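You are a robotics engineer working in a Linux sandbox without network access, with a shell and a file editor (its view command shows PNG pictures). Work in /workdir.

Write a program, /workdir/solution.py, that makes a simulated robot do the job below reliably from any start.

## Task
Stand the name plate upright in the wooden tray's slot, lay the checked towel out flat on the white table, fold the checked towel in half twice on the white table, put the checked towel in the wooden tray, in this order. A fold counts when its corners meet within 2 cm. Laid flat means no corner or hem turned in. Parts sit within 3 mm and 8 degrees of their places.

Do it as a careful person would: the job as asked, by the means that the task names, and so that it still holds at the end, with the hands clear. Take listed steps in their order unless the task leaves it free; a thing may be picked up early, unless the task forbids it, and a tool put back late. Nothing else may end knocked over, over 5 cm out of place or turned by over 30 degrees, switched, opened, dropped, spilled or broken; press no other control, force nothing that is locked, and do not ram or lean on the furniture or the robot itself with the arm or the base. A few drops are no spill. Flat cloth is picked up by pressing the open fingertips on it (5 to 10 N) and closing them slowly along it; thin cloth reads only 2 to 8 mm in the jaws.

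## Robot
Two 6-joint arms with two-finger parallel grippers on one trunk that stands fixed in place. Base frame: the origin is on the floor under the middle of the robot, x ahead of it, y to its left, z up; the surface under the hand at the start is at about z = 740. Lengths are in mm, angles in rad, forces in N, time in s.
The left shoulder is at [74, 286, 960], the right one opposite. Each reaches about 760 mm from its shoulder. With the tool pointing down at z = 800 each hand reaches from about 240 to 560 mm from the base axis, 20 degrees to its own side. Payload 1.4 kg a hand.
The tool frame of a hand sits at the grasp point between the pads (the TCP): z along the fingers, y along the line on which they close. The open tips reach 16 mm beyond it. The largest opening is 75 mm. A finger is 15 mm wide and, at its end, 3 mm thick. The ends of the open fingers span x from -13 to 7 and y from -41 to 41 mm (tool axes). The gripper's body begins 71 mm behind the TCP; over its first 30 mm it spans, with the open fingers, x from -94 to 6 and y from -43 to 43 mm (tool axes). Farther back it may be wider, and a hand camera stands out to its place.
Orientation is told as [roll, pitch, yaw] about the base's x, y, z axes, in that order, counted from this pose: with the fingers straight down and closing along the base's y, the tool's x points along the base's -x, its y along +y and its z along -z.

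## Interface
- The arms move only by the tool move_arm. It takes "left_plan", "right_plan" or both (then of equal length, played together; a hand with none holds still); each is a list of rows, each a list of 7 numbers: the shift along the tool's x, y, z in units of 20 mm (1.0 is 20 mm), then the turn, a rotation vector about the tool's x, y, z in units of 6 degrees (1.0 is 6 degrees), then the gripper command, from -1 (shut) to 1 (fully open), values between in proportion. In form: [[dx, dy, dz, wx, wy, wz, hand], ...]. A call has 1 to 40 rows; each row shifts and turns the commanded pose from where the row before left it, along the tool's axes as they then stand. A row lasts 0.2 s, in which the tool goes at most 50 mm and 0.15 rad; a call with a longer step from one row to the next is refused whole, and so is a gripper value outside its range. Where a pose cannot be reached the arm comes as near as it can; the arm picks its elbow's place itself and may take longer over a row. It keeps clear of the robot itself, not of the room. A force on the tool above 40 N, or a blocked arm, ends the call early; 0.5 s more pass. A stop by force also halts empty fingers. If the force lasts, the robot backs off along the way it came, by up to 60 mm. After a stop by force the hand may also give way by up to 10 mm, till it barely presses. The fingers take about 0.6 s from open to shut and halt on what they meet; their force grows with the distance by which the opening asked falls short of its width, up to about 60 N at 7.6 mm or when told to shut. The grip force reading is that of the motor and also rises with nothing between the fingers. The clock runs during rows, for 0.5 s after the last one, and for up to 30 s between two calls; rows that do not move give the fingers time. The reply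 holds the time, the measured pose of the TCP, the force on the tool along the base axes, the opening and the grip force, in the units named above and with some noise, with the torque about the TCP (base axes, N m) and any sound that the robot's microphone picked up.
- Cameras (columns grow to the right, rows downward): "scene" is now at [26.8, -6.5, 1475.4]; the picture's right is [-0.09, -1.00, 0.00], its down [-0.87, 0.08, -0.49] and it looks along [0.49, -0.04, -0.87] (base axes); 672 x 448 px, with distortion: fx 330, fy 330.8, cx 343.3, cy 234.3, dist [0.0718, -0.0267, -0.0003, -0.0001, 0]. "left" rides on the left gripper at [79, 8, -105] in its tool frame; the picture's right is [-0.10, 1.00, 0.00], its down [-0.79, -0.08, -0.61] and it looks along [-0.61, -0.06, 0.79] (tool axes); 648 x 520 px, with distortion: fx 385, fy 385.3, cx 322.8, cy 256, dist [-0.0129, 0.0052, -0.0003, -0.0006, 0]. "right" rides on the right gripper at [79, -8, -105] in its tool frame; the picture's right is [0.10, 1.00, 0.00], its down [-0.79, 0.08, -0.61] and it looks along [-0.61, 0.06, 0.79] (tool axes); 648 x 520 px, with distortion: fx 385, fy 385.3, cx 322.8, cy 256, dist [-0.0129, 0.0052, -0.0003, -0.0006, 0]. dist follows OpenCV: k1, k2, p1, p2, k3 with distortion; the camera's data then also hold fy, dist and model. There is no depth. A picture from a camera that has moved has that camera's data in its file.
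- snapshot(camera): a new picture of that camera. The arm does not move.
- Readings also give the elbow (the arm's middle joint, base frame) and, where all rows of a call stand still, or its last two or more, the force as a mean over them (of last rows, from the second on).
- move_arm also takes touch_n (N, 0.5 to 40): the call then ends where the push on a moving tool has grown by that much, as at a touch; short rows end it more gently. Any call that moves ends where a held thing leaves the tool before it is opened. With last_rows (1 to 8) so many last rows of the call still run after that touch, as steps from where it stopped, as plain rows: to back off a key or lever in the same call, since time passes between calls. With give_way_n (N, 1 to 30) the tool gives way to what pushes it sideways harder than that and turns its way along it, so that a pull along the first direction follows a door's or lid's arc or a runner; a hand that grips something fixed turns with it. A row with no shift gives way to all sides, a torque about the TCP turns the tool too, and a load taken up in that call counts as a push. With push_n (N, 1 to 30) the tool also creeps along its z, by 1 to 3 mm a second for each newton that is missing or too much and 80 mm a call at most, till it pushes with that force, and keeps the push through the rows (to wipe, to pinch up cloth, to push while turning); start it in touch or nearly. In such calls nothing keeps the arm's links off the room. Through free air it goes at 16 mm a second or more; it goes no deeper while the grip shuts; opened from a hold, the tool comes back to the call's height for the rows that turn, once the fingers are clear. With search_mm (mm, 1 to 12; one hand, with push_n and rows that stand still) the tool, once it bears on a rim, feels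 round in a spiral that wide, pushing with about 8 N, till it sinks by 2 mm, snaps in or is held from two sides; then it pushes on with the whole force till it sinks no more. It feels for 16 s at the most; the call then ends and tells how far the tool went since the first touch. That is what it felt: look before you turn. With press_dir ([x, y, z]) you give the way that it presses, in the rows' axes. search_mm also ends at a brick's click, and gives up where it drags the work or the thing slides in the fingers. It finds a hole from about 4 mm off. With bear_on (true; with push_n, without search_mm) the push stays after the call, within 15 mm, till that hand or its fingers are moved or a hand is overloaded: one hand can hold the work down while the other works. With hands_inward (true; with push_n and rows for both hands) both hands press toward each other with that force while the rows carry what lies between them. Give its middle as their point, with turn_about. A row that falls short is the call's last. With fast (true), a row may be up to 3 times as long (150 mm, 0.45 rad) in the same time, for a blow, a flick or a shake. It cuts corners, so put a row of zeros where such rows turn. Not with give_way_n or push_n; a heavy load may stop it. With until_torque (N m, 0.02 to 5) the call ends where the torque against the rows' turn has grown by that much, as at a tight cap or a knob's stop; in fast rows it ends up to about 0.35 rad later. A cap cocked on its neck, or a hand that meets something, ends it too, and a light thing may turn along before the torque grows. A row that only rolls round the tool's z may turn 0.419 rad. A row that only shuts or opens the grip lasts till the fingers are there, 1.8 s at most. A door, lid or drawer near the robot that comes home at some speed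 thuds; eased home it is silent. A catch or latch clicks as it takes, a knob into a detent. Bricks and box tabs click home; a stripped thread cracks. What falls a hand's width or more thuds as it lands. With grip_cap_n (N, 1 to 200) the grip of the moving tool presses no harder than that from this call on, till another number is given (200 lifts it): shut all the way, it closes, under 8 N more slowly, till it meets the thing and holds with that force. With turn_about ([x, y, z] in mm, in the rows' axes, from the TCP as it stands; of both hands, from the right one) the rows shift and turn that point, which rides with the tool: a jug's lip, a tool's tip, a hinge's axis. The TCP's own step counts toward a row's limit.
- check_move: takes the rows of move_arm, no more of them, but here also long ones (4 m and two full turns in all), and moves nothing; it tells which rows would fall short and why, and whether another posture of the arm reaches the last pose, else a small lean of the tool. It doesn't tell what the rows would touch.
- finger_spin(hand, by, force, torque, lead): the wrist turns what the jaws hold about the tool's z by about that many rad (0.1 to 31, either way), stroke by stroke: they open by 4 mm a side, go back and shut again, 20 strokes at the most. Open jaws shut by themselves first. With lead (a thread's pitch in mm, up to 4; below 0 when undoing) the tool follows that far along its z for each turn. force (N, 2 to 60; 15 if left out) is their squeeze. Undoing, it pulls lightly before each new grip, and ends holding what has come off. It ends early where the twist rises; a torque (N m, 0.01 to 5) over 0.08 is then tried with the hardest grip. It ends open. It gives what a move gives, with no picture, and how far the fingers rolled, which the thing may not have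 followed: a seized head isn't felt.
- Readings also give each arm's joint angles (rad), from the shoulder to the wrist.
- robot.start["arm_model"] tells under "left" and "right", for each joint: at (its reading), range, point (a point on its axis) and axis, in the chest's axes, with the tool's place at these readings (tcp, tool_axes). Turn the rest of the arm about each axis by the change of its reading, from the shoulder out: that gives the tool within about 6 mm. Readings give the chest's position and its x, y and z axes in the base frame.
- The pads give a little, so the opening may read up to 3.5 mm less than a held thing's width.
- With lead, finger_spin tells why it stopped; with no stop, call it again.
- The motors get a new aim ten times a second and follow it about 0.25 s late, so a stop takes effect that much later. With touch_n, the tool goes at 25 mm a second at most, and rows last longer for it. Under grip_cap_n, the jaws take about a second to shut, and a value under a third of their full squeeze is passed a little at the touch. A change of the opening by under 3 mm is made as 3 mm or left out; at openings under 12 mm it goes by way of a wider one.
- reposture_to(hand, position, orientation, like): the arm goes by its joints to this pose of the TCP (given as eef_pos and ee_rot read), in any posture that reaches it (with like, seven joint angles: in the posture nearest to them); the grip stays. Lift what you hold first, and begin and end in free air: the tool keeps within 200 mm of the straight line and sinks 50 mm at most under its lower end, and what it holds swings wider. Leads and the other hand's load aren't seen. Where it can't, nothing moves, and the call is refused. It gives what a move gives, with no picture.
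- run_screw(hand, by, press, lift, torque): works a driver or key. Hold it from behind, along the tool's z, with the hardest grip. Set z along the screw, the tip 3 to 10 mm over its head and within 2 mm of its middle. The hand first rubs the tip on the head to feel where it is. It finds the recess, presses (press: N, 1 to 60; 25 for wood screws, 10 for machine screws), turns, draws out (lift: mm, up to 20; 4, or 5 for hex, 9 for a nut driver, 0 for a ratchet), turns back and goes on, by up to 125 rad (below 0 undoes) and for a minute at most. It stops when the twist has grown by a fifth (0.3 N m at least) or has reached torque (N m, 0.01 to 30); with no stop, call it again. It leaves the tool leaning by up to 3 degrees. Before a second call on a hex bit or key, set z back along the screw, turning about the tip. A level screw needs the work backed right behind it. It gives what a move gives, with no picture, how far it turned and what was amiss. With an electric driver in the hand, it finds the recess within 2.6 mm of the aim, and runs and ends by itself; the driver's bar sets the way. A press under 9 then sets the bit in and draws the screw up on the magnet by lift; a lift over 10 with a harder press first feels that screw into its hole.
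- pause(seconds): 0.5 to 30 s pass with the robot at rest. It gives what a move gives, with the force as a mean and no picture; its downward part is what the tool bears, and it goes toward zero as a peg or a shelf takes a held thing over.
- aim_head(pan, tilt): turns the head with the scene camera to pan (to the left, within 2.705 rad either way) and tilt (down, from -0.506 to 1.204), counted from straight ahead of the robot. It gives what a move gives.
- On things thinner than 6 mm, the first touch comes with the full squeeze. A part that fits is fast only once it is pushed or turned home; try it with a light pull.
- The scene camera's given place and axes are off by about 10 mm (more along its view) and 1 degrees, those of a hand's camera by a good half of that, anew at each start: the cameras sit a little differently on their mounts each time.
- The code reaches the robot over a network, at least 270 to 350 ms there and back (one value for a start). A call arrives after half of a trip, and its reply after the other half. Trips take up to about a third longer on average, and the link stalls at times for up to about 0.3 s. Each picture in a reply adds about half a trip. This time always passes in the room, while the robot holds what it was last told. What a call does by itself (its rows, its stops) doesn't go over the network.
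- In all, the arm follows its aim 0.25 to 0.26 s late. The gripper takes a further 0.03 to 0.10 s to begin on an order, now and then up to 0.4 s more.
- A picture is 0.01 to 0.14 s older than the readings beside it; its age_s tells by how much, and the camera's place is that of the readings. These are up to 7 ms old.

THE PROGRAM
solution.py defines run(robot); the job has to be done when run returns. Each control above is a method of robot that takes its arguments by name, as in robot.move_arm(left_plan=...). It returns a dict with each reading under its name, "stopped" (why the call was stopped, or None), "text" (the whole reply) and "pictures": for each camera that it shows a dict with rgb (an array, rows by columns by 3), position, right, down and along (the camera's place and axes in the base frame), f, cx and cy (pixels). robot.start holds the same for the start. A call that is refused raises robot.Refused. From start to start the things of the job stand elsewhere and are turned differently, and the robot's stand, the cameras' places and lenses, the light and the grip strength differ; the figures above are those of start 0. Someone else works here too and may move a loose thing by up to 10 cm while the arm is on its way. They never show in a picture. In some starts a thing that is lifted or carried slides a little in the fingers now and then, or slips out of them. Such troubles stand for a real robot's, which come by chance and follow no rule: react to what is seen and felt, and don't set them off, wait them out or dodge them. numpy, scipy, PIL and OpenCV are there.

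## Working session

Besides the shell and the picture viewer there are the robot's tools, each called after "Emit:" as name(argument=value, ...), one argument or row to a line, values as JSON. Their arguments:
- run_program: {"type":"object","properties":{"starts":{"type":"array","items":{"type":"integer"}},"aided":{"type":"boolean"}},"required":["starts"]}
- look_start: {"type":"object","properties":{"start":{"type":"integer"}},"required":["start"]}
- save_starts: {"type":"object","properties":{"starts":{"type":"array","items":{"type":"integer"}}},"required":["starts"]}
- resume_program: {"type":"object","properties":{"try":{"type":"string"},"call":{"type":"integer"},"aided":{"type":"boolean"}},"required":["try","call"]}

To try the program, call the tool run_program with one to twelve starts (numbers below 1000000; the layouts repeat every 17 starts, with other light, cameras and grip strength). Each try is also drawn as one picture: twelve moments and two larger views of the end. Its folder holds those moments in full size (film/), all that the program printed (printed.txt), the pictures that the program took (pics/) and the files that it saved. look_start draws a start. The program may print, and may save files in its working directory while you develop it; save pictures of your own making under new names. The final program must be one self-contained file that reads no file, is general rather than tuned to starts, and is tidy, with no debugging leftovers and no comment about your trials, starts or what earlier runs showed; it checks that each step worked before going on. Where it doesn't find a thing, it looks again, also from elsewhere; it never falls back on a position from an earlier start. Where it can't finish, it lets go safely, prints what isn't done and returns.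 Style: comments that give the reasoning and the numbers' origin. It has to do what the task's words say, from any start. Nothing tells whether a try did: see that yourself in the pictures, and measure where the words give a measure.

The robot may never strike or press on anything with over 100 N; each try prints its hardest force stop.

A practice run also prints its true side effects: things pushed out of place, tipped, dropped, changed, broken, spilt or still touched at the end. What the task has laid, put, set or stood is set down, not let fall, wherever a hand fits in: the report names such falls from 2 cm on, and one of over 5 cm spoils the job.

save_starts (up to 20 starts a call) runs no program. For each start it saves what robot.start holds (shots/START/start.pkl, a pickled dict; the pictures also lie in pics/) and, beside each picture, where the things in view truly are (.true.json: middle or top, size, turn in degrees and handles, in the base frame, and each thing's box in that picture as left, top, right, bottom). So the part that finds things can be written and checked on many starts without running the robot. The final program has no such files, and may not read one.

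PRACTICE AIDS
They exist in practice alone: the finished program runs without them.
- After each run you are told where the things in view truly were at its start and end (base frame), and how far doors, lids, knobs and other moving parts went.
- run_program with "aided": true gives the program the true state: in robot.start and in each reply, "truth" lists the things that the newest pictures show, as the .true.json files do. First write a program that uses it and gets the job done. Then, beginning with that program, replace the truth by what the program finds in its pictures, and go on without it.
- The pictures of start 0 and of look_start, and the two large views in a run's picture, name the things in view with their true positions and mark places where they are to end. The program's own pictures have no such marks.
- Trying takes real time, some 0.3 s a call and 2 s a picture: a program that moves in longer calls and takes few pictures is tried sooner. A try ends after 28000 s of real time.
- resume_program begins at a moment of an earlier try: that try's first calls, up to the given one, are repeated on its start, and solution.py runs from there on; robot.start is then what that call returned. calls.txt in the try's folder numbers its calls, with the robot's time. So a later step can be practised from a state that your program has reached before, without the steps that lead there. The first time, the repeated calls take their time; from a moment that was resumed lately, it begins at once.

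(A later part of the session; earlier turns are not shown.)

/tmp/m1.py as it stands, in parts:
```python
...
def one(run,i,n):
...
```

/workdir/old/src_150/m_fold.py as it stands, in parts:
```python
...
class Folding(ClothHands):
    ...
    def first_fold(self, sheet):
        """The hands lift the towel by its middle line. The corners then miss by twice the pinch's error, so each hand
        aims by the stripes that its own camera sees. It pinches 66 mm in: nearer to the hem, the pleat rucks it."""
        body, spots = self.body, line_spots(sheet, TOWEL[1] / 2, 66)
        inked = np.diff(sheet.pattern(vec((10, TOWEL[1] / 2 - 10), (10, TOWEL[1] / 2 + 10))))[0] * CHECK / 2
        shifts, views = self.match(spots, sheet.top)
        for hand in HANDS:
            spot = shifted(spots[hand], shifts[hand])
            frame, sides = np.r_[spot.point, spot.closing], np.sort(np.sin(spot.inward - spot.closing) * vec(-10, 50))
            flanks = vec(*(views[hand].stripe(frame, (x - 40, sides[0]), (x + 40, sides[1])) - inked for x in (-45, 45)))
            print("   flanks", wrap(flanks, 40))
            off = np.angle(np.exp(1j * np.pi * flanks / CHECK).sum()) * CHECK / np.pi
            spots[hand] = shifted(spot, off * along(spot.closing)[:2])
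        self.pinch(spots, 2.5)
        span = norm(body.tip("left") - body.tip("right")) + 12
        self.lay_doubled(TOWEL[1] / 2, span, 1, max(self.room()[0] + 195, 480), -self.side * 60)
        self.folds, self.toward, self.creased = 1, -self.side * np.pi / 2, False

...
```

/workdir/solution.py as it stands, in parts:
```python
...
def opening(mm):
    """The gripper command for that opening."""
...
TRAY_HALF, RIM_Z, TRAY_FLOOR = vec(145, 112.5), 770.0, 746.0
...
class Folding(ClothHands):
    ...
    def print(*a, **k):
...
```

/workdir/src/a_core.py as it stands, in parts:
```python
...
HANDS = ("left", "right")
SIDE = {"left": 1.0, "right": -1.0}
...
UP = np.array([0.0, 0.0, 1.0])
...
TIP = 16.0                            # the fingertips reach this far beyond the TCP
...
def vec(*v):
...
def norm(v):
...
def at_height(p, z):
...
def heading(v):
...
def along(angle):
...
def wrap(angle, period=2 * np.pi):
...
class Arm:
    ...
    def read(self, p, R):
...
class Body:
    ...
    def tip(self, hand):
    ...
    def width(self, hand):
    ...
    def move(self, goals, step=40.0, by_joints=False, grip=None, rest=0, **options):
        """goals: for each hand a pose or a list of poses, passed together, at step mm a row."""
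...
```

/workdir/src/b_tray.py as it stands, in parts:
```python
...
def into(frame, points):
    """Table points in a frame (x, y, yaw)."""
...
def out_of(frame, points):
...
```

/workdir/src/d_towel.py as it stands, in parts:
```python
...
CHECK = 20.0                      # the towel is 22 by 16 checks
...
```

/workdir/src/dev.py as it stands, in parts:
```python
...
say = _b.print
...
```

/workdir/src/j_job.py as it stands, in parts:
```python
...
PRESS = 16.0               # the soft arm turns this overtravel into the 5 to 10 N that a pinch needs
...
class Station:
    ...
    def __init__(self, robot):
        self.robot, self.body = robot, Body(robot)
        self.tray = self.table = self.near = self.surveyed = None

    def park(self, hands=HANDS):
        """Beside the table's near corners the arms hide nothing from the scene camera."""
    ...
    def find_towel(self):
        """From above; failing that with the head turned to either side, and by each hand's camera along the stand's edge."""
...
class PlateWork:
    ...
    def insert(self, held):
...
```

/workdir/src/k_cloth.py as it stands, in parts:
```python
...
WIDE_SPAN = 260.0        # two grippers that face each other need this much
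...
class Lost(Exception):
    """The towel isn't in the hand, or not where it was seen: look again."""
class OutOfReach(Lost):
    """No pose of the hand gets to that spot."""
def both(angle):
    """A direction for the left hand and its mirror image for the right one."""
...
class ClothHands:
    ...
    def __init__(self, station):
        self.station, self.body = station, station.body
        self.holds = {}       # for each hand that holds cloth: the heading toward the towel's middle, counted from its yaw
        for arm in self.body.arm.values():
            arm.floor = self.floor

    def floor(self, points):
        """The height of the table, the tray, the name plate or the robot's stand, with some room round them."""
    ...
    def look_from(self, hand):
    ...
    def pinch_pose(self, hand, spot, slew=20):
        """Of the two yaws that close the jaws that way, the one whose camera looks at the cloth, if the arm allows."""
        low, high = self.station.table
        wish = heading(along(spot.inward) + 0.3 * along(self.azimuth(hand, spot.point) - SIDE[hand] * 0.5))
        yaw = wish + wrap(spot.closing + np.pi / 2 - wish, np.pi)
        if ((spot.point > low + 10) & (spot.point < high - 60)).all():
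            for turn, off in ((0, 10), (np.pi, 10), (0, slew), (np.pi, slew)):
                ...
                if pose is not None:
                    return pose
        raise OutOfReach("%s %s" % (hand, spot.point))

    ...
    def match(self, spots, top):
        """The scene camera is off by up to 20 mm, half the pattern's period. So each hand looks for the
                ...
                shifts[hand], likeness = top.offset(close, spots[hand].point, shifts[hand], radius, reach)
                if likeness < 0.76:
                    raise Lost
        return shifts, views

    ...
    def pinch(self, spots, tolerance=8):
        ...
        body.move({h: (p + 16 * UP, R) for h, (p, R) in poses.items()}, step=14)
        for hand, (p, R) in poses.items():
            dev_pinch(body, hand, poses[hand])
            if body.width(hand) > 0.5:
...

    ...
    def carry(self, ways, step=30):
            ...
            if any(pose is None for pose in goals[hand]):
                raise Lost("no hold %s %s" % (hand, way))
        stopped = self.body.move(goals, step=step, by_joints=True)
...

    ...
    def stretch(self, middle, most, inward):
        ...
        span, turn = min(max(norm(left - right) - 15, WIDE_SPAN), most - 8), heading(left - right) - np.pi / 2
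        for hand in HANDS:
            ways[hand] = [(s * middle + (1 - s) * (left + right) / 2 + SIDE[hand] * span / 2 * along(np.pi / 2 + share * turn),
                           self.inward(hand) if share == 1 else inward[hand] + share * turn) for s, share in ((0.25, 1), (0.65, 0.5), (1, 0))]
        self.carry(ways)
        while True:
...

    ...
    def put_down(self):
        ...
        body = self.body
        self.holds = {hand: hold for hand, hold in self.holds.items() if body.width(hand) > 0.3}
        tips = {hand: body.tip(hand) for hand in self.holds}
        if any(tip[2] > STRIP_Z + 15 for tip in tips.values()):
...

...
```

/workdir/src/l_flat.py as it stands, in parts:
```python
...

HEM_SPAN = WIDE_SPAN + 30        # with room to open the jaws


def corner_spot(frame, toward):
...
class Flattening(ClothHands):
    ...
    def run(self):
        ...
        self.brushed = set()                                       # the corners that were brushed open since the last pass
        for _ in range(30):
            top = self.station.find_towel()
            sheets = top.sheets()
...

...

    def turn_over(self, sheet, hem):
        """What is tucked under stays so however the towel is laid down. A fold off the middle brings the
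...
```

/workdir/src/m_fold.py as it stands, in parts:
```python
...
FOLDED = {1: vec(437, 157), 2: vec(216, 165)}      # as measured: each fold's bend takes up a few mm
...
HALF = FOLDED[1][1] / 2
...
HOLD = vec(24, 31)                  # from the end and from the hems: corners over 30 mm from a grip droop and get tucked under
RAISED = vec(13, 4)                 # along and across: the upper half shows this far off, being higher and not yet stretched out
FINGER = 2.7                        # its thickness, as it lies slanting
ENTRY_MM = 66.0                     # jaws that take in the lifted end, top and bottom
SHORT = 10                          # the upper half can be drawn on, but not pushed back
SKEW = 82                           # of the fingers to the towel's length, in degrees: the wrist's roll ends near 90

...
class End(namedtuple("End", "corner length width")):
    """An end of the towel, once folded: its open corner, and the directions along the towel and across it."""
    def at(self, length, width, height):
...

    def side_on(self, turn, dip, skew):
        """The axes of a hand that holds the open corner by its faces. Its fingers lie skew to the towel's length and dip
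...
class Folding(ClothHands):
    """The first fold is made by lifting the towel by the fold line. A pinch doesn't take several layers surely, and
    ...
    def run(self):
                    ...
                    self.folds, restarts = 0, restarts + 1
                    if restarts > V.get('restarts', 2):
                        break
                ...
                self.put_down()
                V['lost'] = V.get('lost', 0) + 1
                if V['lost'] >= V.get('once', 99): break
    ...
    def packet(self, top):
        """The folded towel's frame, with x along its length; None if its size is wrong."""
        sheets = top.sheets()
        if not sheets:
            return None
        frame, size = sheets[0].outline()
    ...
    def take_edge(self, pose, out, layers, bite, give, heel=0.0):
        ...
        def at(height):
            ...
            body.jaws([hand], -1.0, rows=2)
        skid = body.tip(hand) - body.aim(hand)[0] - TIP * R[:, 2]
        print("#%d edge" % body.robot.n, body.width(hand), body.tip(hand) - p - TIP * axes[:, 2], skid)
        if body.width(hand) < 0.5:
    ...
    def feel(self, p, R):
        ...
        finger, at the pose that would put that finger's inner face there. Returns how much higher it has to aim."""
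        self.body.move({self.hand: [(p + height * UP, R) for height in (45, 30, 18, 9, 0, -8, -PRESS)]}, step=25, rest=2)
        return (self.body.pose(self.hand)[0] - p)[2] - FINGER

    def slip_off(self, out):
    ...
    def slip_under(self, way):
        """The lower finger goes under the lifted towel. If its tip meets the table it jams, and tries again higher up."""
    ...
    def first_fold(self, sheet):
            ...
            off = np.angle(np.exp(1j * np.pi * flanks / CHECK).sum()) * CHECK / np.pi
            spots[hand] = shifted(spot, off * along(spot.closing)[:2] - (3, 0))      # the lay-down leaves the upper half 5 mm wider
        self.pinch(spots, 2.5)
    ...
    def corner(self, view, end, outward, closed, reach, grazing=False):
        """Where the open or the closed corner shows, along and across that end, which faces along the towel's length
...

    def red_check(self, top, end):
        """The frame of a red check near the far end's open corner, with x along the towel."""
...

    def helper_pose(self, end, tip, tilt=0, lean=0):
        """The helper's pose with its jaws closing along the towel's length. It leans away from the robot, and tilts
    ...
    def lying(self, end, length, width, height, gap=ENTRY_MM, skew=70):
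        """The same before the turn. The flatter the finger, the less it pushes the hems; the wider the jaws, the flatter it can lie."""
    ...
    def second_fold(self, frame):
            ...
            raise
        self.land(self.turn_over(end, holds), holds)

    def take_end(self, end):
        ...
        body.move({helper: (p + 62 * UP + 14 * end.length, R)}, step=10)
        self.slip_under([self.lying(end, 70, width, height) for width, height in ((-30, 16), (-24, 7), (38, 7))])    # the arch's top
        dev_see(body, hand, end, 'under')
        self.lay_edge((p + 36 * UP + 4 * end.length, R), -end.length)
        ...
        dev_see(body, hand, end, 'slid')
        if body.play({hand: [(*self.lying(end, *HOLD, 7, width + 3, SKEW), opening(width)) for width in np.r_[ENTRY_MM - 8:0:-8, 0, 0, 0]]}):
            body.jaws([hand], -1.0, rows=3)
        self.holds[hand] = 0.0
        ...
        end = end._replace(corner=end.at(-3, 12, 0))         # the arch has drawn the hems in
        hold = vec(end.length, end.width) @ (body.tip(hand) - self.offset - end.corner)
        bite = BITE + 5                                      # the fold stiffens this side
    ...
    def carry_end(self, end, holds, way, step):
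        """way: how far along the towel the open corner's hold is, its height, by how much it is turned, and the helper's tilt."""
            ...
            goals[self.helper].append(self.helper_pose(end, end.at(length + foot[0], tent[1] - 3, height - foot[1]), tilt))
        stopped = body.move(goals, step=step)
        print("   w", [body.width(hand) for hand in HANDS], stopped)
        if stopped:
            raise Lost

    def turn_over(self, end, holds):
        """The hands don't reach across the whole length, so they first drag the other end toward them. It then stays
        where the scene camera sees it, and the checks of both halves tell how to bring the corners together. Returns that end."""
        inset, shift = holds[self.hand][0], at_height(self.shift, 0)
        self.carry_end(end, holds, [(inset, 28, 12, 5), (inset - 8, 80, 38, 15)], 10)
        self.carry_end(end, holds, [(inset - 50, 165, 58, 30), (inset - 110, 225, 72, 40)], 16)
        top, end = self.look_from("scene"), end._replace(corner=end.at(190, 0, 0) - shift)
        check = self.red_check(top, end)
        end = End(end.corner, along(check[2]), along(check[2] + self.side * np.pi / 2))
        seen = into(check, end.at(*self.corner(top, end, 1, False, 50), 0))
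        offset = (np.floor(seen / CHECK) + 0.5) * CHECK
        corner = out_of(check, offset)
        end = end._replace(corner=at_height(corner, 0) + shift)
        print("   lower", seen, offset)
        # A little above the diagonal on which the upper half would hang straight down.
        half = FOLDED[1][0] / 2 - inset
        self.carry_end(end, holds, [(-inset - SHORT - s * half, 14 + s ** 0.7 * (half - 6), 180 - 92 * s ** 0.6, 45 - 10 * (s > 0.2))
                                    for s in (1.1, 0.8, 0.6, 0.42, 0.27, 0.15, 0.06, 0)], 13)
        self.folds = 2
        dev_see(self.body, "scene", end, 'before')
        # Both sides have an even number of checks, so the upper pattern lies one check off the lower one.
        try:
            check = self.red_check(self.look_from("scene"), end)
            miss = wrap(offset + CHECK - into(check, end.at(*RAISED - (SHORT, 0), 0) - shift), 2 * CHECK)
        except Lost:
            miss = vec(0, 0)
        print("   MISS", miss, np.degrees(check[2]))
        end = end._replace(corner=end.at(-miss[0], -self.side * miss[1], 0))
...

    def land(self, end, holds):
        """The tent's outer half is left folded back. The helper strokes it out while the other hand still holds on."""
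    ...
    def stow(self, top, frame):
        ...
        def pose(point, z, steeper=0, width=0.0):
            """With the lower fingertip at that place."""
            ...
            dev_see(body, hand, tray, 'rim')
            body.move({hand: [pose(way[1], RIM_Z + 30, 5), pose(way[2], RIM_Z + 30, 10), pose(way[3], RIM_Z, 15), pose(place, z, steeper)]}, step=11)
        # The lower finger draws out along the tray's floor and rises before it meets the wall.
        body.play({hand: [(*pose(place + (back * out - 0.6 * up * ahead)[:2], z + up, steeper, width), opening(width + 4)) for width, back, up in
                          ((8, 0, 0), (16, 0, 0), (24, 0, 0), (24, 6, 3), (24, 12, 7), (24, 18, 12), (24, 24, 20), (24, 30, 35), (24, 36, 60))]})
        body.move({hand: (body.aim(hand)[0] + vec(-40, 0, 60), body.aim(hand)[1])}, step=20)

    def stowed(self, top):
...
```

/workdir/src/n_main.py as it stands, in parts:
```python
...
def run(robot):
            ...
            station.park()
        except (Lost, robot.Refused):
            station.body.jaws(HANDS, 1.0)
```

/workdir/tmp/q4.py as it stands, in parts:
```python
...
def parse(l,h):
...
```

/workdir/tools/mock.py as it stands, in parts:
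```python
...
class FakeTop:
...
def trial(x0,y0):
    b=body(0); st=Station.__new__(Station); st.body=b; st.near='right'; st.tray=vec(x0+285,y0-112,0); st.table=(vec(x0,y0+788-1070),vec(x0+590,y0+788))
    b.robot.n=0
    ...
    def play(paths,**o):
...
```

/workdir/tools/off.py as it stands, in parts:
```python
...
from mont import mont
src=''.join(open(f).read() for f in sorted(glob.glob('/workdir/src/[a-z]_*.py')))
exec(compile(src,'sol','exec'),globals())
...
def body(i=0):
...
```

```bash
cd /workdir; cp -r src old/src_151b 2>/dev/null; cat > /tmp/edit.py <<'E'
import re,glob
def sub(f,a,b,n=1):
    p='/workdir/src/'+f; s=open(p).read(); assert s.count(a)>=1,(f,a); assert n==0 or s.count(a)==n,(f,a,s.count(a)); open(p,'w').write(s.replace(a,b))
# strip the development aids
for p in sorted(glob.glob('/workdir/src/[a-m]_*.py')):
    L=[l for l in open(p).read().split('\n') if not re.match(r'\s*(print\(|dev_\w+\(|blame\(|if stopped: print)',l) and 'V.get' not in l.replace("V.get('restarts', 2)",'') and "V['lost']" not in l]
    s='\n'.join(L); s=re.sub(r'except (\w+) as lost:',r'except \1:',s); open(p,'w').write(s)
sub('k_cloth.py','raise OutOfReach("%s %s" % (hand, spot.point))','raise OutOfReach')
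sub('k_cloth.py','raise Lost("no hold %s %s" % (hand, way))','raise Lost')
sub('k_cloth.py','''        self.holds = {}       # for each hand that holds cloth: the heading toward the towel's middle, counted from its yaw
''','''        self.holds = station.holds
        self.doubted = False       # whether the last match failed
''')
sub('j_job.py','''        self.tray = self.table = self.near = self.surveyed = None
''','''        self.tray = self.table = self.near = self.surveyed = None
        self.holds = {}       # for each hand that holds cloth: the heading toward the towel's middle, counted from its yaw
''')
sub('k_cloth.py','''        self.holds = {hand: hold for hand, hold in self.holds.items() if body.width(hand) > 0.3}
''','''        for hand in HANDS:
            if body.width(hand) < 0.3:
                self.holds.pop(hand, None)
''')
sub('k_cloth.py','''                if likeness < 0.76:
                    raise Lost
        return shifts, views''','''                # Views that agree score 0.85 or more. If a second look finds no better, the towel hasn't been moved.
                if likeness < (0.6 if self.doubted else 0.76):
                    self.doubted = True
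                    raise Lost
        self.doubted = False
        return shifts, views''')
sub('k_cloth.py','''        for hand, (p, R) in poses.items():
            if body.width(hand) > 0.5:''','''        for hand, (_, R) in poses.items():
            if body.width(hand) > 0.5:''')
sub('l_flat.py','''HEM_SPAN = WIDE_SPAN + 30        # with room to open the jaws
''','''HEM_SPAN = WIDE_SPAN + 30        # with room to open the jaws
PATIENCE = 700.0                 # s on the clock; laying the towel out takes about 200
''')
sub('l_flat.py','''        for _ in range(30):
            top = self.station.find_towel()''','''        while self.body.now["time"] < PATIENCE:
            top = self.station.find_towel()''')
sub('m_fold.py',"V.get('restarts', 2)","2")
sub('m_fold.py','''RAISED = vec(13, 4)                 # along and across: the upper half shows this far off, being higher and not yet stretched out
''','''AIM = vec(11, 6)                    # along and across: what the soft arms fall short by as they lay the turned end down
RAISED = vec(1, 6)                  # the same for its checks, which show off their place while it is held 2 cm up
''')
sub('m_fold.py','''SHORT = 10                          # the upper half can be drawn on, but not pushed back
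''','''SHORT = 10                          # the turned end is laid down this much short, and then drawn taut
''')
sub('m_fold.py','''        """The folded towel's frame, with x along its length; None if its size is wrong."""
        sheets = top.sheets()
        if not sheets:
            return None''','''        """The folded towel's frame, with x along its length; None if its size is wrong. Folded once it shows
        44 red checks in one piece, unless a ridge draws a corner back."""
        sheets = top.sheets()
        if not sheets or (self.folds == 1 and len(sheets[0].members) < 38):
            return None''')
sub('m_fold.py','''        skid = body.tip(hand) - body.aim(hand)[0] - TIP * R[:, 2]
''','')
sub('m_fold.py','''        self.body.move({self.hand: [(p + height * UP, R) for height in (45, 30, 18, 9, 0, -8, -PRESS)]}, step=25, rest=2)
        return (self.body.pose(self.hand)[0] - p)[2] - FINGER
''','''        for way in ((45, 30, 18, 9, 2, -4, -9), (-PRESS,)):       # so stiff is the arm here that it goes on only if nothing holds it back
            self.body.move({self.hand: [(p + height * UP, R) for height in way]}, step=25, rest=2)
            height = (self.body.pose(self.hand)[0] - p)[2]
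            if height > way[-1] + 5:
                break
        return height - FINGER
''')
sub('m_fold.py','''off * along(spot.closing)[:2] - (3, 0))      # the lay-down leaves the upper half 5 mm wider''','''off * along(spot.closing)[:2])''')
sub('m_fold.py','''        stopped = body.move(goals, step=step)
        if stopped:
            raise Lost
''','''        if body.move(goals, step=step):
            raise Lost
''')
s=open('/workdir/src/m_fold.py').read()
a=s.index('    def red_check('); b=s.index('    def helper_pose(')
s=s[:a]+'''    def far_end(self, end):
        """The end that stays on the table, as the scene camera sees it near where it is expected, and a red check
        on it. The outline tells the corner to a check; the pattern tells it better."""
        top = self.look_from("scene")
        reds = top.reds()
        sheets = top.sheets(reds[(np.abs(end.places(reds) - (-60, HALF)) < 130).all(1)])
        if not sheets or len(sheets[0].members) < 5:
            raise Lost
        frames = sheets[0].frames(sheets[0].on_cloth)
        check = frames[np.linalg.norm(end.places(frames[:, :2]) - (-70, 60), axis=1).argmin()]
        check[2] = heading(end.length) + wrap(check[2] - heading(end.length), np.pi / 2)
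        end = End(end.corner, along(check[2]), along(check[2] + self.side * np.pi / 2))
        seen = into(check, end.at(*self.corner(top, end, 1, False, 50), 0))
        return end._replace(corner=at_height(out_of(check, (np.floor(seen / CHECK) + 0.5) * CHECK), 0)), check[:2]

    def overlap(self, end, check):
        """How far the upper half lies off that end, along and across, by its red checks next to the fingers. Both
        sides have an even number of checks, so they belong one check off the lower ones."""
        places = end.places(self.look_from("scene").reds())
        places = places[((places > (-100, 0)) & (places < (-55, 110))).all(1)]
        phases = np.pi * (places - end.places(check) + CHECK - RAISED) / CHECK
        return np.angle(np.exp(1j * phases).sum(0)) * CHECK / np.pi

'''+s[b:]
a=s.index('    def turn_over('); b=s.index('    def land(')
s=s[:a]+'''    def turn_over(self, end, holds):
        """The hands don't reach across the whole length, so they first drag the other end toward them. It then stays
        where the scene camera sees it, and the checks of both halves tell how to bring the corners together. Once
        the upper half lies, it would only drag the lower one along; so it is peeled off and laid anew. Returns the other end."""
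        inset, shift = holds[self.hand][0], at_height(self.shift, 0)
        half, raised = FOLDED[1][0] / 2 - inset, [(inset - 110, 225, 72, 40)]
        # A little above the diagonal on which the upper half would hang straight down.
        way = [(-inset - SHORT - s * half, 14 + s ** 0.7 * (half - 6), 180 - 92 * s ** 0.6, 45 - 10 * (s > 0.2))
               for s in (1.1, 0.8, 0.6, 0.42, 0.27, 0.15, 0.06, 0)]
        self.carry_end(end, holds, [(inset, 28, 12, 5), (inset - 8, 80, 38, 15)], 10)
        self.carry_end(end, holds, [(inset - 50, 165, 58, 30)] + raised, 16)
        lower, aim = end._replace(corner=end.at(190, 0, 0) - shift), AIM
        for last in (False, False, True):
            lower, check = self.far_end(lower)
            goal = lower._replace(corner=lower.at(*aim, 0) + shift)
            self.carry_end(goal, holds, way, 13)
            miss = self.overlap(lower, check)
            if last or norm(miss) < 6:              # twice the error of that measure
                break
            aim = AIM + np.clip(aim - miss - AIM, -18, 18)
            self.carry_end(goal, holds, way[-2::-1], 13)
            self.carry_end(end, holds, raised, 16)
        self.folds = 2
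        self.carry_end(goal, holds, [(-inset, 14, 180, 45)], 8)
        return goal

'''+s[b:]
s=s.replace('''    def side_on(self, turn, dip, skew):''','''    def places(self, points):
        return (points - self.corner[:2]) @ vec(self.length, self.width)[:, :2].T

    def side_on(self, turn, dip, skew):''')
s=s.replace("hold = vec(end.length, end.width) @ (body.tip(hand) - self.offset - end.corner)","hold = end.places((body.tip(hand) - self.offset)[:2])")
open('/workdir/src/m_fold.py','w').write(s)
E
python /tmp/edit.py && grep -n "print\|dev_\|V\.\|blame\|lost" src/[a-y]_*.py; sed -n 30,80p tools/mock.py; sed -n 50,82p src/m_fold.py
```

```text
src/c_plate.py:45:        # Wood and lamplight are yellowish as well as reddish, the print is only red.
src/c_plate.py:64:        # The print raises the tint by 0.2 or more; coloured shadows and joints stay far below.
src/n_main.py:16:        print("Done: the name plate stands in the slot, and the towel lies in the tray, folded twice.")
src/n_main.py:19:        print(f"Not done: {', '.join(STEPS[done:])} ({trouble!r}).")
        def extent(s,fr,lo,hi,g=0): return np.array([[-50,-30],[0,30.]])
        def stripe(s,*a): return 0.0
    f.look_from=lambda h:T()
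    f.corner=lambda v,e,o,c,r,grazing=0:vec(0,145.*c)
    f.red_check=lambda t,e:np.r_[e.at(-50,50,0)[:2],heading(e.length)]
    G['Top']=lambda *a:None; b.look=lambda c:type('V',(),dict(p=np.zeros(3)))()
    f.feel=lambda p,R:(b.move({'right':[(p+15*UP,R),(p,R)]}),0)[1]
    def step(name,fn):
        try: return fn()
        except Exception as e: bad[(name,type(e).__name__,' '.join('%s:%d'%(x.name,x.lineno) for x in traceback.extract_tb(e.__traceback__)[2:]))]=0
    st.park(); y=f.room(wish=60)[2]; x=max(x0+195,480)-22; goals=[]
    f.slide=lambda a,g,p,w:(goals.append(g),Folding.slide(f,a,g,p,w))
    step('place',lambda:f.place_strip(vec(x,y,np.pi/2))); st.park(); g=goals[0]
    step('crease',lambda:f.crease(g,None)); st.park()
    for dx,dy,da in ((0,0,0),)+(((10,-12,-3),(10,12,3),(-10,12,-3),(-10,-12,3)) if len(sys.argv)>1 else ()):
        step('second%d%d'%(dx,dy),lambda:f.second_fold(g+(dx,dy,np.radians(da)))); st.park()
    for way in (1,-1,0):
        f.holds={h:both(-90)[h]-SIDE[h]*-np.pi/2 for h in HANDS}; yy=f.room()[2]
        b.move({h:b.arm[h].reach(vec(450,yy+SIDE[h]*205,760),-SIDE[h]*np.pi/2,0,True) for h in HANDS},by_joints=True)
        step('doubled%d'%way,lambda:f.lay_doubled(160,320,1,max(x0+195,480),60) if way==0 else f.lay_doubled(210,424,way,max(x0+225,485) if way>0 else max(x0+70,330))); way==0 and say([(b.tip(h).round(),np.degrees(np.arccos(-b.aim(h)[1][2,2])).round(),np.degrees(yaw_of(b.aim(h)[1])).round()) for h in HANDS]); st.park()
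    fr=np.r_[out_of(g,(-140,0)),g[2]]
    for _ in range(5):
        goals=[]; sl=Folding.slide
        f.slide=lambda a,g,p,w:(goals.append(g),sl(f,a,g,p,w))
        if step('turn',lambda:f.turn_packet(fr)): break
        st.park(); fr=fr+(goals[0]-fr)*(1,1,0.8)
    step('stow',lambda:f.stow(None,fr))
    say(x0,y0,fr.round(2),{k:v and tuple(map(float,v)) for k,v in bad.items()})
for x0,y0 in ((185,-308),(285,-308),(135,-308),(185,-158),(285,-158),(235,-358),(135,-158)): trial(x0,y0)
        super().__init__(station)
        self.hand, self.helper, self.side = station.near, OTHER[station.near], SIDE[station.near]
        self.folds, self.creased = 0, False
        self.tents = self.stows = 0                # tries so far
        self.shift = vec(0, 0)    # from the scene camera's view to the helper's, in the middle of the table
        self.offset = np.zeros(3)  # from the helper's view to that of the other hand, as it lies side on
        self.toward = 0.0         # the heading of the folded towel's length: its outline doesn't tell the two ends apart

    def run(self):
        """Looks, does the next step, and looks again. A fold that went wrong is undone by laying the towel out anew."""
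        restarts = 0
        for _ in range(30):
            try:
                if self.folds == 0:
                    self.first_fold(Flattening(self.station).run())
                    continue
                top = self.look()
                if self.folds == 2 and self.stowed(top):
                    return
                frame = self.packet(top)
                if frame is None:
                    self.folds, restarts = 0, restarts + 1
                    if restarts > 2:
                        break
                elif self.folds == 1:
                    if self.place_strip(frame):
                        self.second_fold(frame) if self.creased else self.crease(frame, top)
                elif self.turn_packet(frame):
                    self.stow(top, frame)
            except Lost:
                self.put_down()
        raise Trouble("the towel is not in the tray" if self.folds == 2 else "the towel is not folded twice")
```

```bash
cd /workdir; python - <<'E'
p='src/l_flat.py'; s=open(p).read()
s=s.replace('''        while self.body.now["time"] < PATIENCE:
            top = self.station.find_towel()''','''        for _ in range(30):
            if self.body.now["time"] > PATIENCE:
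                break
            top = self.station.find_towel()''')
open(p,'w').write(s)
p='tools/mock.py'; s=open(p).read()
s=s.replace("    f.red_check=lambda t,e:np.r_[e.at(-50,50,0)[:2],heading(e.length)]\n","""    f.far_end=lambda e:(e,e.corner[:2])
    import itertools; ms=itertools.cycle([vec(-15,-15),vec(0,30),vec(0,0)]); f.overlap=lambda e,c:next(ms)
""").replace("st.near='right';","st.near='right'; st.holds={};").replace("f.holds={h:both(-90)[h]-SIDE[h]*-np.pi/2 for h in HANDS}","f.holds.update({h:both(-90)[h]-SIDE[h]*-np.pi/2 for h in HANDS})")
s=s.replace("    for way in (1,-1,0):","    for way in ():").replace("for x0,y0 in ((185,-308),(285,-308),(135,-308),(185,-158),(285,-158),(235,-358),(135,-158)): trial(x0,y0)","for x0,y0 in (((185,-308),(285,-308),(135,-158)) if sys.argv[1]=='1' else ((285,-158),(235,-358))): trial(x0,y0)")
open(p,'w').write(s)
E
(timeout 170 python tools/mock.py 1 > /tmp/k1 2>&1 & timeout 170 python tools/mock.py 2 > /tmp/k2 2>&1; wait); cat /tmp/k1 /tmp/k2 | cut -c1-900
```

```text
185 -308 [402.   58.5   0. ] {('slip_off:2087', 'right'): (0.02, 43.0, 32.0), ('<lambda>:37', 'right'): (0.24, 27.0, 39.0), ('slip_under:2093', 'right'): (0.22, 30.0, 30.0), ('carry_end:2272', 'right'): (0.14, 14.0, 34.0), ('slip_off:2088', 'right'): (0.17, 68.0, 36.0)}
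285 -308 [435.   58.5   0. ] {('slip_off:2087', 'right'): (0.02, 43.0, 32.0), ('<lambda>:37', 'right'): (0.24, 27.0, 39.0), ('slip_under:2093', 'right'): (0.22, 30.0, 30.0), ('carry_end:2272', 'right'): (0.14, 14.0, 34.0), ('slip_off:2088', 'right'): (0.17, 68.0, 36.0)}
135 -158 [402.   58.5   0. ] {('slip_off:2087', 'right'): (0.02, 43.0, 32.0), ('<lambda>:37', 'right'): (0.24, 27.0, 39.0), ('slip_under:2093', 'right'): (0.22, 30.0, 30.0), ('carry_end:2272', 'right'): (0.14, 14.0, 34.0), ('slip_off:2088', 'right'): (0.17, 68.0, 36.0)}
285 -158 [435.   58.5   0. ] {('slip_off:2087', 'right'): (0.02, 43.0, 32.0), ('<lambda>:37', 'right'): (0.24, 27.0, 39.0), ('slip_under:2093', 'right'): (0.22, 30.0, 30.0), ('carry_end:2272', 'right'): (0.14, 14.0, 34.0), ('slip_off:2088', 'right'): (0.17, 68.0, 36.0)}
235 -358 [402.   58.5   0. ] {('<lambda>:37', 'right'): (0.13, 27.0, 35.0), ('sight:2168', 'right'): (0.2, 41.0, 37.0), ('slip_under:2093', 'right'): (0.24, 30.0, 27.0)}
```

```bash
cd /workdir; cat > /tmp/m3.py <<'E'
import sys,re; sys.path.insert(0,'/tmp'); sys.path.insert(0,'/workdir/tools')
from m1 import *
for d in sorted(glob.glob('/workdir/runs/151_start*'))[:7]:
    run,i=re.findall(r'(\d+)_start(\d+)',d)[0]; L=open(d+'/log.txt').read().split('\n')
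    k=[j for j,l in enumerate(L) if ' before ' in l]
    if not k or i in('41','81'): continue
    l=L[k[0]]; n=int(l.split()[0][1:]); m=n-1
    while not glob.glob(d+'/s%03d_scene.pkl'%m): m-=1
    T0,v0=one(run,int(i),m); T1,v1=one(run,int(i),n)
    g=re.findall(r'FOLD \[ *([-\d.]+) +([-\d.]+) *\] ([-\d.]+)',l)[0]; h=np.radians(float(g[2]))
    f=Folding.__new__(Folding); f.side=-1
    end=End(vec(float(g[0]),float(g[1]),0),along(h),along(h-np.pi/2))
    f.look_from=lambda c:T0; lo,ch=f.far_end(end); f.look_from=lambda c:T1
    say(i,lo.corner,ch,f.overlap(lo,ch))
E
python /tmp/m3.py
```

```text
69 [344.  173.5   0. ] [382.5 129.7] [-14.8  18.1]
70 [354.8 179.2   0. ] [442.6 106.6] [-10.9  -4.5]
72 [353.5 185.3   0. ] [431.4 148.8] [-6.  -4.2]
74 [356.9 181.3   0. ] [396.9 138.8] [-6.7  1.2]
75 [340.9 187.6   0. ] [429.5 115.8] [-17.2  -2.2]
76 [352.4 154.9   0. ] [431.9 122. ] [-11.9 -13.9]
```

```bash
cd /workdir; python - <<'E'
p='src/a_core.py'; s=open(p).read()
if not s.startswith('"""'):
    s='''"""Stands the name plate in the tray's slot, lays the towel out flat, folds it twice and puts it in the tray.

The cameras and wrists are first calibrated on the tray, whose shape is known. Every step then begins with a
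look and ends with one, and is done again if the look shows that it failed. Lengths are in mm, in the base
frame. A pose is (position, axes); a frame on the table is (x, y, yaw).
"""
'''+s
open(p,'w').write(s)
p='src/n_main.py'; s=open(p).read()
s=s.replace("        except (Lost, robot.Refused):\n","        except (Lost, Trouble, robot.Refused):\n")
open(p,'w').write(s)
E
cat > tools/final.sh <<'E'
#!/bin/bash
cd /workdir; cat src/[a-ce-y]_*.py > /dev/null; cat $(ls src/[a-y]_*.py) > solution.py; python -m py_compile solution.py && wc -l solution.py
E
chmod +x tools/final.sh; tools/final.sh; python - <<'E'
import ast,re,builtins
s=open('/workdir/solution.py').read(); t=ast.parse(s)
names=[n.id for n in ast.walk(t) if isinstance(n,ast.Name) and isinstance(n.ctx,ast.Load)]+[n.attr for n in ast.walk(t) if isinstance(n,ast.Attribute)]
for n in ast.walk(t):
    if isinstance(n,(ast.FunctionDef,ast.ClassDef)) and n.name not in names and not n.name.startswith('__'): print('unused def',n.name)
glob=set()
for n in t.body:
    if isinstance(n,ast.Assign):
        for x in ast.walk(n):
            if isinstance(x,ast.Name) and isinstance(x.ctx,ast.Store):
                glob.add(x.id)
                if x.id not in names: print('unused const',x.id)
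    elif isinstance(n,(ast.FunctionDef,ast.ClassDef)): glob.add(n.name)
    elif isinstance(n,(ast.Import,ast.ImportFrom)): glob|={a.asname or a.name for a in n.names}
def tops(t):
    for n in t.body:
        if isinstance(n,ast.FunctionDef): yield n
        elif isinstance(n,ast.ClassDef): yield from tops(n)
for f in tops(t):
    st={x.id for x in ast.walk(f) if isinstance(x,ast.Name) and isinstance(x.ctx,ast.Store)}|{a.arg for a in ast.walk(f) if isinstance(a,ast.arg)}|{x.name for x in ast.walk(f) if isinstance(x,(ast.FunctionDef,ast.ExceptHandler)) and x is not f}
    ld={x.id for x in ast.walk(f) if isinstance(x,ast.Name) and isinstance(x.ctx,ast.Load)}
    u=st-ld-{'_','self',None}; d=ld-st-glob-set(dir(builtins))
    if u or d: print(f.name,'unused',u,'undefined',d)
print('long lines',[(i+1,len(l)) for i,l in enumerate(s.split('\n')) if len(l)>135])
print(re.findall(r'(?i).*\b(?:start \d|trial|earlier run|batch|debug|tried on)\b.*',s))
E
```

```text
2408 solution.py
__init__ unused {'points'} undefined set()
land unused {'holds'} undefined set()
long lines [(854, 137), (1563, 142), (1613, 136), (1616, 141), (2078, 138), (2228, 136), (2256, 141), (2374, 149), (2376, 145), (2377, 145)]
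[]
```

```bash
cd /workdir; cat src/b_tray.py | sed -n 1,163p
```

```text
# ---------------------------------------------------------------- the tray, and calibration on it

# Tray frame: origin in the middle of its floor, the slot's box on the -x wall. Sizes as measured.
TRAY_HALF, RIM_Z, TRAY_FLOOR = vec(145, 112.5), 770.0, 746.0
BOX_X, BOX_HALF, BOX_Z = -153.5, vec(8.8, 33), 770.5
SLOT_HALF, SLOT_DEPTH = vec(4.75, 28.75), 24.5
SQUARE = np.array([(1, 1), (1, -1), (-1, -1), (-1, 1)])
CAMERA_SPREAD = vec(6, 6, 8, 0.011, 0.011, 0.011)     # a hand camera's stated error: mm, rad
TOE = vec(0, 41, TIP)        # the outer edge of a fully open fingertip
APEX = vec(6, 1.2, TIP)      # the fingertip's corner that the hand camera sees; y counts from the pad


def into(frame, points):
    """Table points in a frame (x, y, yaw)."""
    return (np.asarray(points)[..., :2] - frame[:2]) @ rot(UP * frame[2])[:2, :2]


def out_of(frame, points):
    return np.asarray(points, float) @ rot(UP * frame[2])[:2, :2].T + frame[:2]


def tray_miss(view, rays, tray):
    """By how many pixels these rays (camera axes) pass outside the tray: two boxes with rounded edges."""
    d = rays @ view.R.T
    fall = np.maximum(-d[:, 2], 0.05)
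    run = d[:, :2] @ rot(UP * tray[2])[:2, :2]
    misses = []
    for centre, half, top, corner, bevel, foot in ((0, TRAY_HALF, RIM_Z, 8.5, 3.5, 2.0),
                                                   (BOX_X, BOX_HALF, BOX_Z, 2.5, 1.0, 0.0)):
        depth = (view.p[2] - np.linspace(TABLE_Z + bevel, top - bevel, 6)[:, None]) / fall
        points = into(tray, view.p + depth[..., None] * d) - vec(centre, 0)
        beyond = np.abs(points) - half + corner
        out = np.maximum(beyond, 0)
        length = np.linalg.norm(out, axis=-1)
        level = length + np.minimum(beyond.max(-1), 0) - corner + bevel + np.linspace(foot, 0, 6)[:, None]
        slant = (np.sign(points) * out * run).sum(-1) / np.maximum(length, 1e-6)
        misses.append(((level * fall / np.hypot(fall, slant) - bevel) / depth).min(0))
    return np.minimum(*misses) * view.K[0, 0]


def wood_outline(view, near=None):
    """Pixels on the tray's outline, or None. Its wood is about 0.45 yellower than the table."""
    red, yellow = view.hues()
    blue = view.rgb[..., 2]
    pale = np.median(yellow[blue >= np.percentile(blue, 85)])
    labels, _ = ndimage.label(ndimage.binary_opening((yellow > pale + 0.3) & (red < 1.0), iterations=2))
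    expected = np.zeros(red.shape, np.uint8)
    if near is not None:
        rim = np.c_[out_of(near, TRAY_HALF * SQUARE), [RIM_Z] * 4]
        cv2.fillConvexPoly(expected, view.project(rim).clip(-5000, 5000).astype(np.int32), 1)
        expected = cv2.dilate(expected, np.ones((41, 41), np.uint8))
    best, most = None, 0.0
    for k in np.flatnonzero(np.bincount(labels.ravel())[1:] > 1500) + 1:
        rows, columns = np.nonzero(labels == k)
        if near is None:        # a patch of the tray's size, within reach
            points = view.on_level(np.c_[columns, rows][::7], RIM_Z)[:, :2]
            centre = np.median(points, 0)
            fits = 250 < centre[0] < 800 and np.percentile(np.linalg.norm(points - centre, axis=1), 90) < norm(TRAY_HALF) + 20
        else:
            fits = expected[rows, columns].mean() > 0.5
        if fits and len(rows) > most:
            best, most = labels == k, len(rows)
    if best is None:
        return None
    grown = ndimage.binary_dilation(best, iterations=6)
    around = ndimage.binary_dilation(grown, iterations=6) & ~grown
    level = 0.5 * (np.median(yellow[best]) + np.median(yellow[around & (blue >= np.median(blue[around]))]))
    grown = ndimage.binary_dilation(ndimage.binary_closing(best, iterations=8), iterations=14)
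    wood = ndimage.binary_opening(grown & (yellow > level))
    contours = cv2.findContours(wood.astype(np.uint8), cv2.RETR_EXTERNAL, cv2.CHAIN_APPROX_NONE)[0]
    pixels = max(contours, key=len)[:, 0]
    pixels = pixels[~view.hidden()[pixels[:, 1], pixels[:, 0]]]
    pixels = pixels[view.inside(pixels, 4)].astype(float)
    return pixels[::max(len(pixels) // 150, 1)] if len(pixels) > 60 else None


def apexes(view, width):
    p, R = view.tool
    return np.array([p + R @ vec(APEX[0], side * (width / 2 + APEX[1]), APEX[2]) for side in (-1, 1)])


def find_fingertips(views):
    """The pixels of the fully open fingers' tops: only the fingers are dark in all of a hand's views."""
    view = views[0]
    grey = cv2.GaussianBlur(np.max([v.rgb[..., 0] for v in views], 0).astype(np.float32), (0, 0), 0.8)
    ratio = grey / np.maximum(cv2.morphologyEx(grey, cv2.MORPH_CLOSE, np.ones((1, 91), np.uint8)), 1)
    tops = []
    for u, v in view.project(apexes(view, OPEN_MM)).astype(int):
        window = ratio[v - 60:v + 60, u - 70:u + 70]
        labels, _ = ndimage.label(window < 0.5 * (1 + np.percentile(window, 4)))
        rows, columns = np.nonzero(labels == np.bincount(labels.ravel(), (labels > 0).ravel() / window.ravel()).argmax())
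        tops.append((columns[rows <= rows.min() + 2].mean() + u - 70, rows.min() + v - 60))
    return np.array(tops)


def camera_rays(view, pixels):
    return view.rays(pixels) @ view.R


def tray_pose(view, near=None):
    """The tray's (x, y, yaw) from one view, or None. The box tells its two ends apart."""
    pixels = wood_outline(view, near)
    if pixels is None:
        return None
    rays = camera_rays(view, pixels)
    points = view.on_level(pixels, RIM_Z)[:, :2]
    guesses = [near] if near is not None else [np.r_[0.5 * (points.min(0) + points.max(0)), yaw]
                                               for yaw in np.arange(-4, 4) * np.pi / 4]
    # The fourth unknown is a margin in pixels: an uncalibrated camera shows the tray too large or small.
    fit = min((optimize.least_squares(lambda t: tray_miss(view, rays, t[:3]) - t[3], np.r_[guess, 0], loss="soft_l1",
                                      x_scale=[1, 1, 0.01, 1]) for guess in guesses), key=lambda r: r.cost)
    return np.r_[fit.x[:2], wrap(fit.x[2])] if np.median(np.abs(fit.fun)) < 1.5 and abs(fit.x[3]) < 7 else None


def calibrate(body, views, tray, touches=()):
    """Finds the tray's pose, the cameras' mounts and the wrists' offsets together, so that every view
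    shows the same tray. The priors are the stated errors of the cameras and of the readings. Also
    returns the camera of each view that agrees. touches: (hand, side, reading) for each time that
    the open fingertip on that side bore on the table."""
    body.mount = {camera: np.zeros(6) for camera in body.mount}
    own = {hand: [body.correct(view) for view in views if view.camera == hand] for hand in HANDS}
    tips = {hand: find_fingertips(own[hand]) for hand in HANDS}

    def tip_misses(hand):
        view = body.correct(own[hand][0])
        return (view.project(apexes(view, OPEN_MM)) - tips[hand]).ravel() / 1.5

    # First the fingertips alone, to know which part of each picture the fingers hide.
    for hand in HANDS:
        def mount_misses(x):
            body.mount[hand] = x * CAMERA_SPREAD
            return np.r_[x, tip_misses(hand)]
        mount_misses(optimize.least_squares(mount_misses, np.zeros(6)).x)
    outlines = [(view, wood_outline(body.correct(view), tray)) for view in views]
    outlines = [(view, camera_rays(view, pixels)) for view, pixels in outlines if pixels is not None]
    cameras = list(body.mount)
    spread = np.r_[100, 100, 1, [0.4] * 3, 10, 10, 14, [0.018] * 3,
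                   CAMERA_SPREAD, CAMERA_SPREAD, [0.008, 0.008, 0.008, 0.03, 0.04, 0.08] * 2]

    def residuals(x, soft):
        values = x * spread
        for k, camera in enumerate(cameras):
            body.mount[camera] = values[6 + 6 * k:12 + 6 * k]
        for k, hand in enumerate(HANDS):
            body.arm[hand].error = values[24 + 6 * k:30 + 6 * k]
        parts = [x]
        for view, rays in outlines:
            # The outline's pixels lie about 0.8 inside the edge; values[3:6] adjust this to each camera's blur.
            miss = tray_miss(body.correct(view), rays, tray + values[:3]) + 0.8 - values[3 + cameras.index(view.camera)]
            parts.append(miss / (1 + (miss / soft) ** 2) ** 0.35 * (0.6 if view.camera == "scene" else 0.25))
        for hand, side, reading in touches:
            p, R = body.arm[hand].true(*reading)
            parts.append([((p + R @ (TOE * (1, side, 1)))[2] - TABLE_Z) / 0.15])
        return np.concatenate(parts + [tip_misses(hand) for hand in HANDS])

    x = np.zeros(len(spread))
    for soft in (30.0, 4.0, 1.5):
        x = optimize.least_squares(residuals, x, args=(soft,), max_nfev=12).x
    residuals(x, 1.5)
    tray = tray + (x * spread)[:3]
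    return tray, [view.camera for view, rays in outlines if np.median(np.abs(tray_miss(view, rays, tray))) < 3]
```

```bash
cd /workdir; python - <<'E'
def sub(f,a,b):
    p='/workdir/src/'+f; s=open(p).read(); assert s.count(a)==1,(f,a,s.count(a)); open(p,'w').write(s.replace(a,b))
sub('m_fold.py','self.land(self.turn_over(end, holds), holds)','self.land(self.turn_over(end, holds))')
sub('m_fold.py','def land(self, end, holds):','def land(self, end):')
sub('m_fold.py','''        for way in ((45, 30, 18, 9, 2, -4, -9), (-PRESS,)):       # so stiff is the arm here that it goes on only if nothing holds it back
''','''        # The arm is stiff in this posture, so it goes the whole way only if nothing has held it back.
        for way in ((45, 30, 18, 9, 2, -4, -9), (-PRESS,)):
''')
sub('m_fold.py','''        if body.play({hand: [(*self.lying(end, *HOLD, 7, width + 3, SKEW), opening(width)) for width in np.r_[ENTRY_MM - 8:0:-8, 0, 0, 0]]}):
''','''        closing = np.r_[ENTRY_MM - 8:0:-8, 0, 0, 0]
        if body.play({hand: [(*self.lying(end, *HOLD, 7, width + 3, SKEW), opening(width)) for width in closing]}):
''')
sub('m_fold.py','''        self.slip_under([self.lying(end, 70, width, height) for width, height in ((-30, 16), (-24, 7), (38, 7))])    # the arch's top
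''','''        # The arch is highest 70 mm from the end.
        self.slip_under([self.lying(end, 70, width, height) for width, height in ((-30, 16), (-24, 7), (38, 7))])
''')
sub('m_fold.py','''            body.move({hand: [pose(way[1], RIM_Z + 30, 5), pose(way[2], RIM_Z + 30, 10), pose(way[3], RIM_Z, 15), pose(place, z, steeper)]}, step=11)
''','''            body.move({hand: [pose(way[1], RIM_Z + 30, 5), pose(way[2], RIM_Z + 30, 10), pose(way[3], RIM_Z, 15),
                              pose(place, z, steeper)]}, step=11)
''')
sub('m_fold.py','''        body.play({hand: [(*pose(place + (back * out - 0.6 * up * ahead)[:2], z + up, steeper, width), opening(width + 4)) for width, back, up in
                          ((8, 0, 0), (16, 0, 0), (24, 0, 0), (24, 6, 3), (24, 12, 7), (24, 18, 12), (24, 24, 20), (24, 30, 35), (24, 36, 60))]})
''','''        body.play({hand: [(*pose(place + (back * out - 0.6 * up * ahead)[:2], z + up, steeper, width), opening(width + 4))
                          for width, back, up in ((8, 0, 0), (16, 0, 0), (24, 0, 0), (24, 6, 3), (24, 12, 7), (24, 18, 12),
                                                  (24, 24, 20), (24, 30, 35), (24, 36, 60))]})
''')
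E
tools/final.sh; python -c "
import runpy; runpy.run_path('/workdir/solution.py')"; timeout 100 python tools/mock.py 2 | cut -c1-300; cp -r src old/src_152; cp solution.py old/solution_152.py
```

```text
2413 solution.py
285 -158 [435.   58.5   0. ] {('slip_off:2094', 'right'): (0.02, 43.0, 32.0), ('<lambda>:37', 'right'): (0.24, 27.0, 39.0), ('slip_under:2100', 'right'): (0.22, 30.0, 30.0), ('carry_end:2281', 'right'): (0.14, 14.0, 34.0), ('slip_off:2095', 'right'): (0.17, 68.0, 36.0)}
235 -358 [402.   58.5   0. ] {('<lambda>:37', 'right'): (0.13, 27.0, 35.0), ('sight:2175', 'right'): (0.2, 41.0, 37.0), ('slip_under:2100', 'right'): (0.24, 30.0, 27.0)}
```

```bash
cd /workdir; python - <<'E'
def sub(f,a,b):
    p='/workdir/src/'+f; s=open(p).read(); assert s.count(a)==1,(f,a,s.count(a)); open(p,'w').write(s.replace(a,b))
sub('m_fold.py','''                    return
                frame = self.packet(top)
''','''                    return
                if self.body.now["time"] > PATIENCE + 400:        # folding and stowing take about 350 s
                    break
                frame = self.packet(top)
''')
E
tools/final.sh; rm -rf old/src_152; cp -r src old/src_152; cp solution.py old/solution_152.py; grep -n "PATIENCE" solution.py
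```

```text
2415 solution.py
1636:PATIENCE = 700.0                 # s on the clock; laying the towel out takes about 200
1666:            if self.body.now["time"] > PATIENCE:
1994:                if self.body.now["time"] > PATIENCE + 400:        # folding and stowing take about 350 s
```

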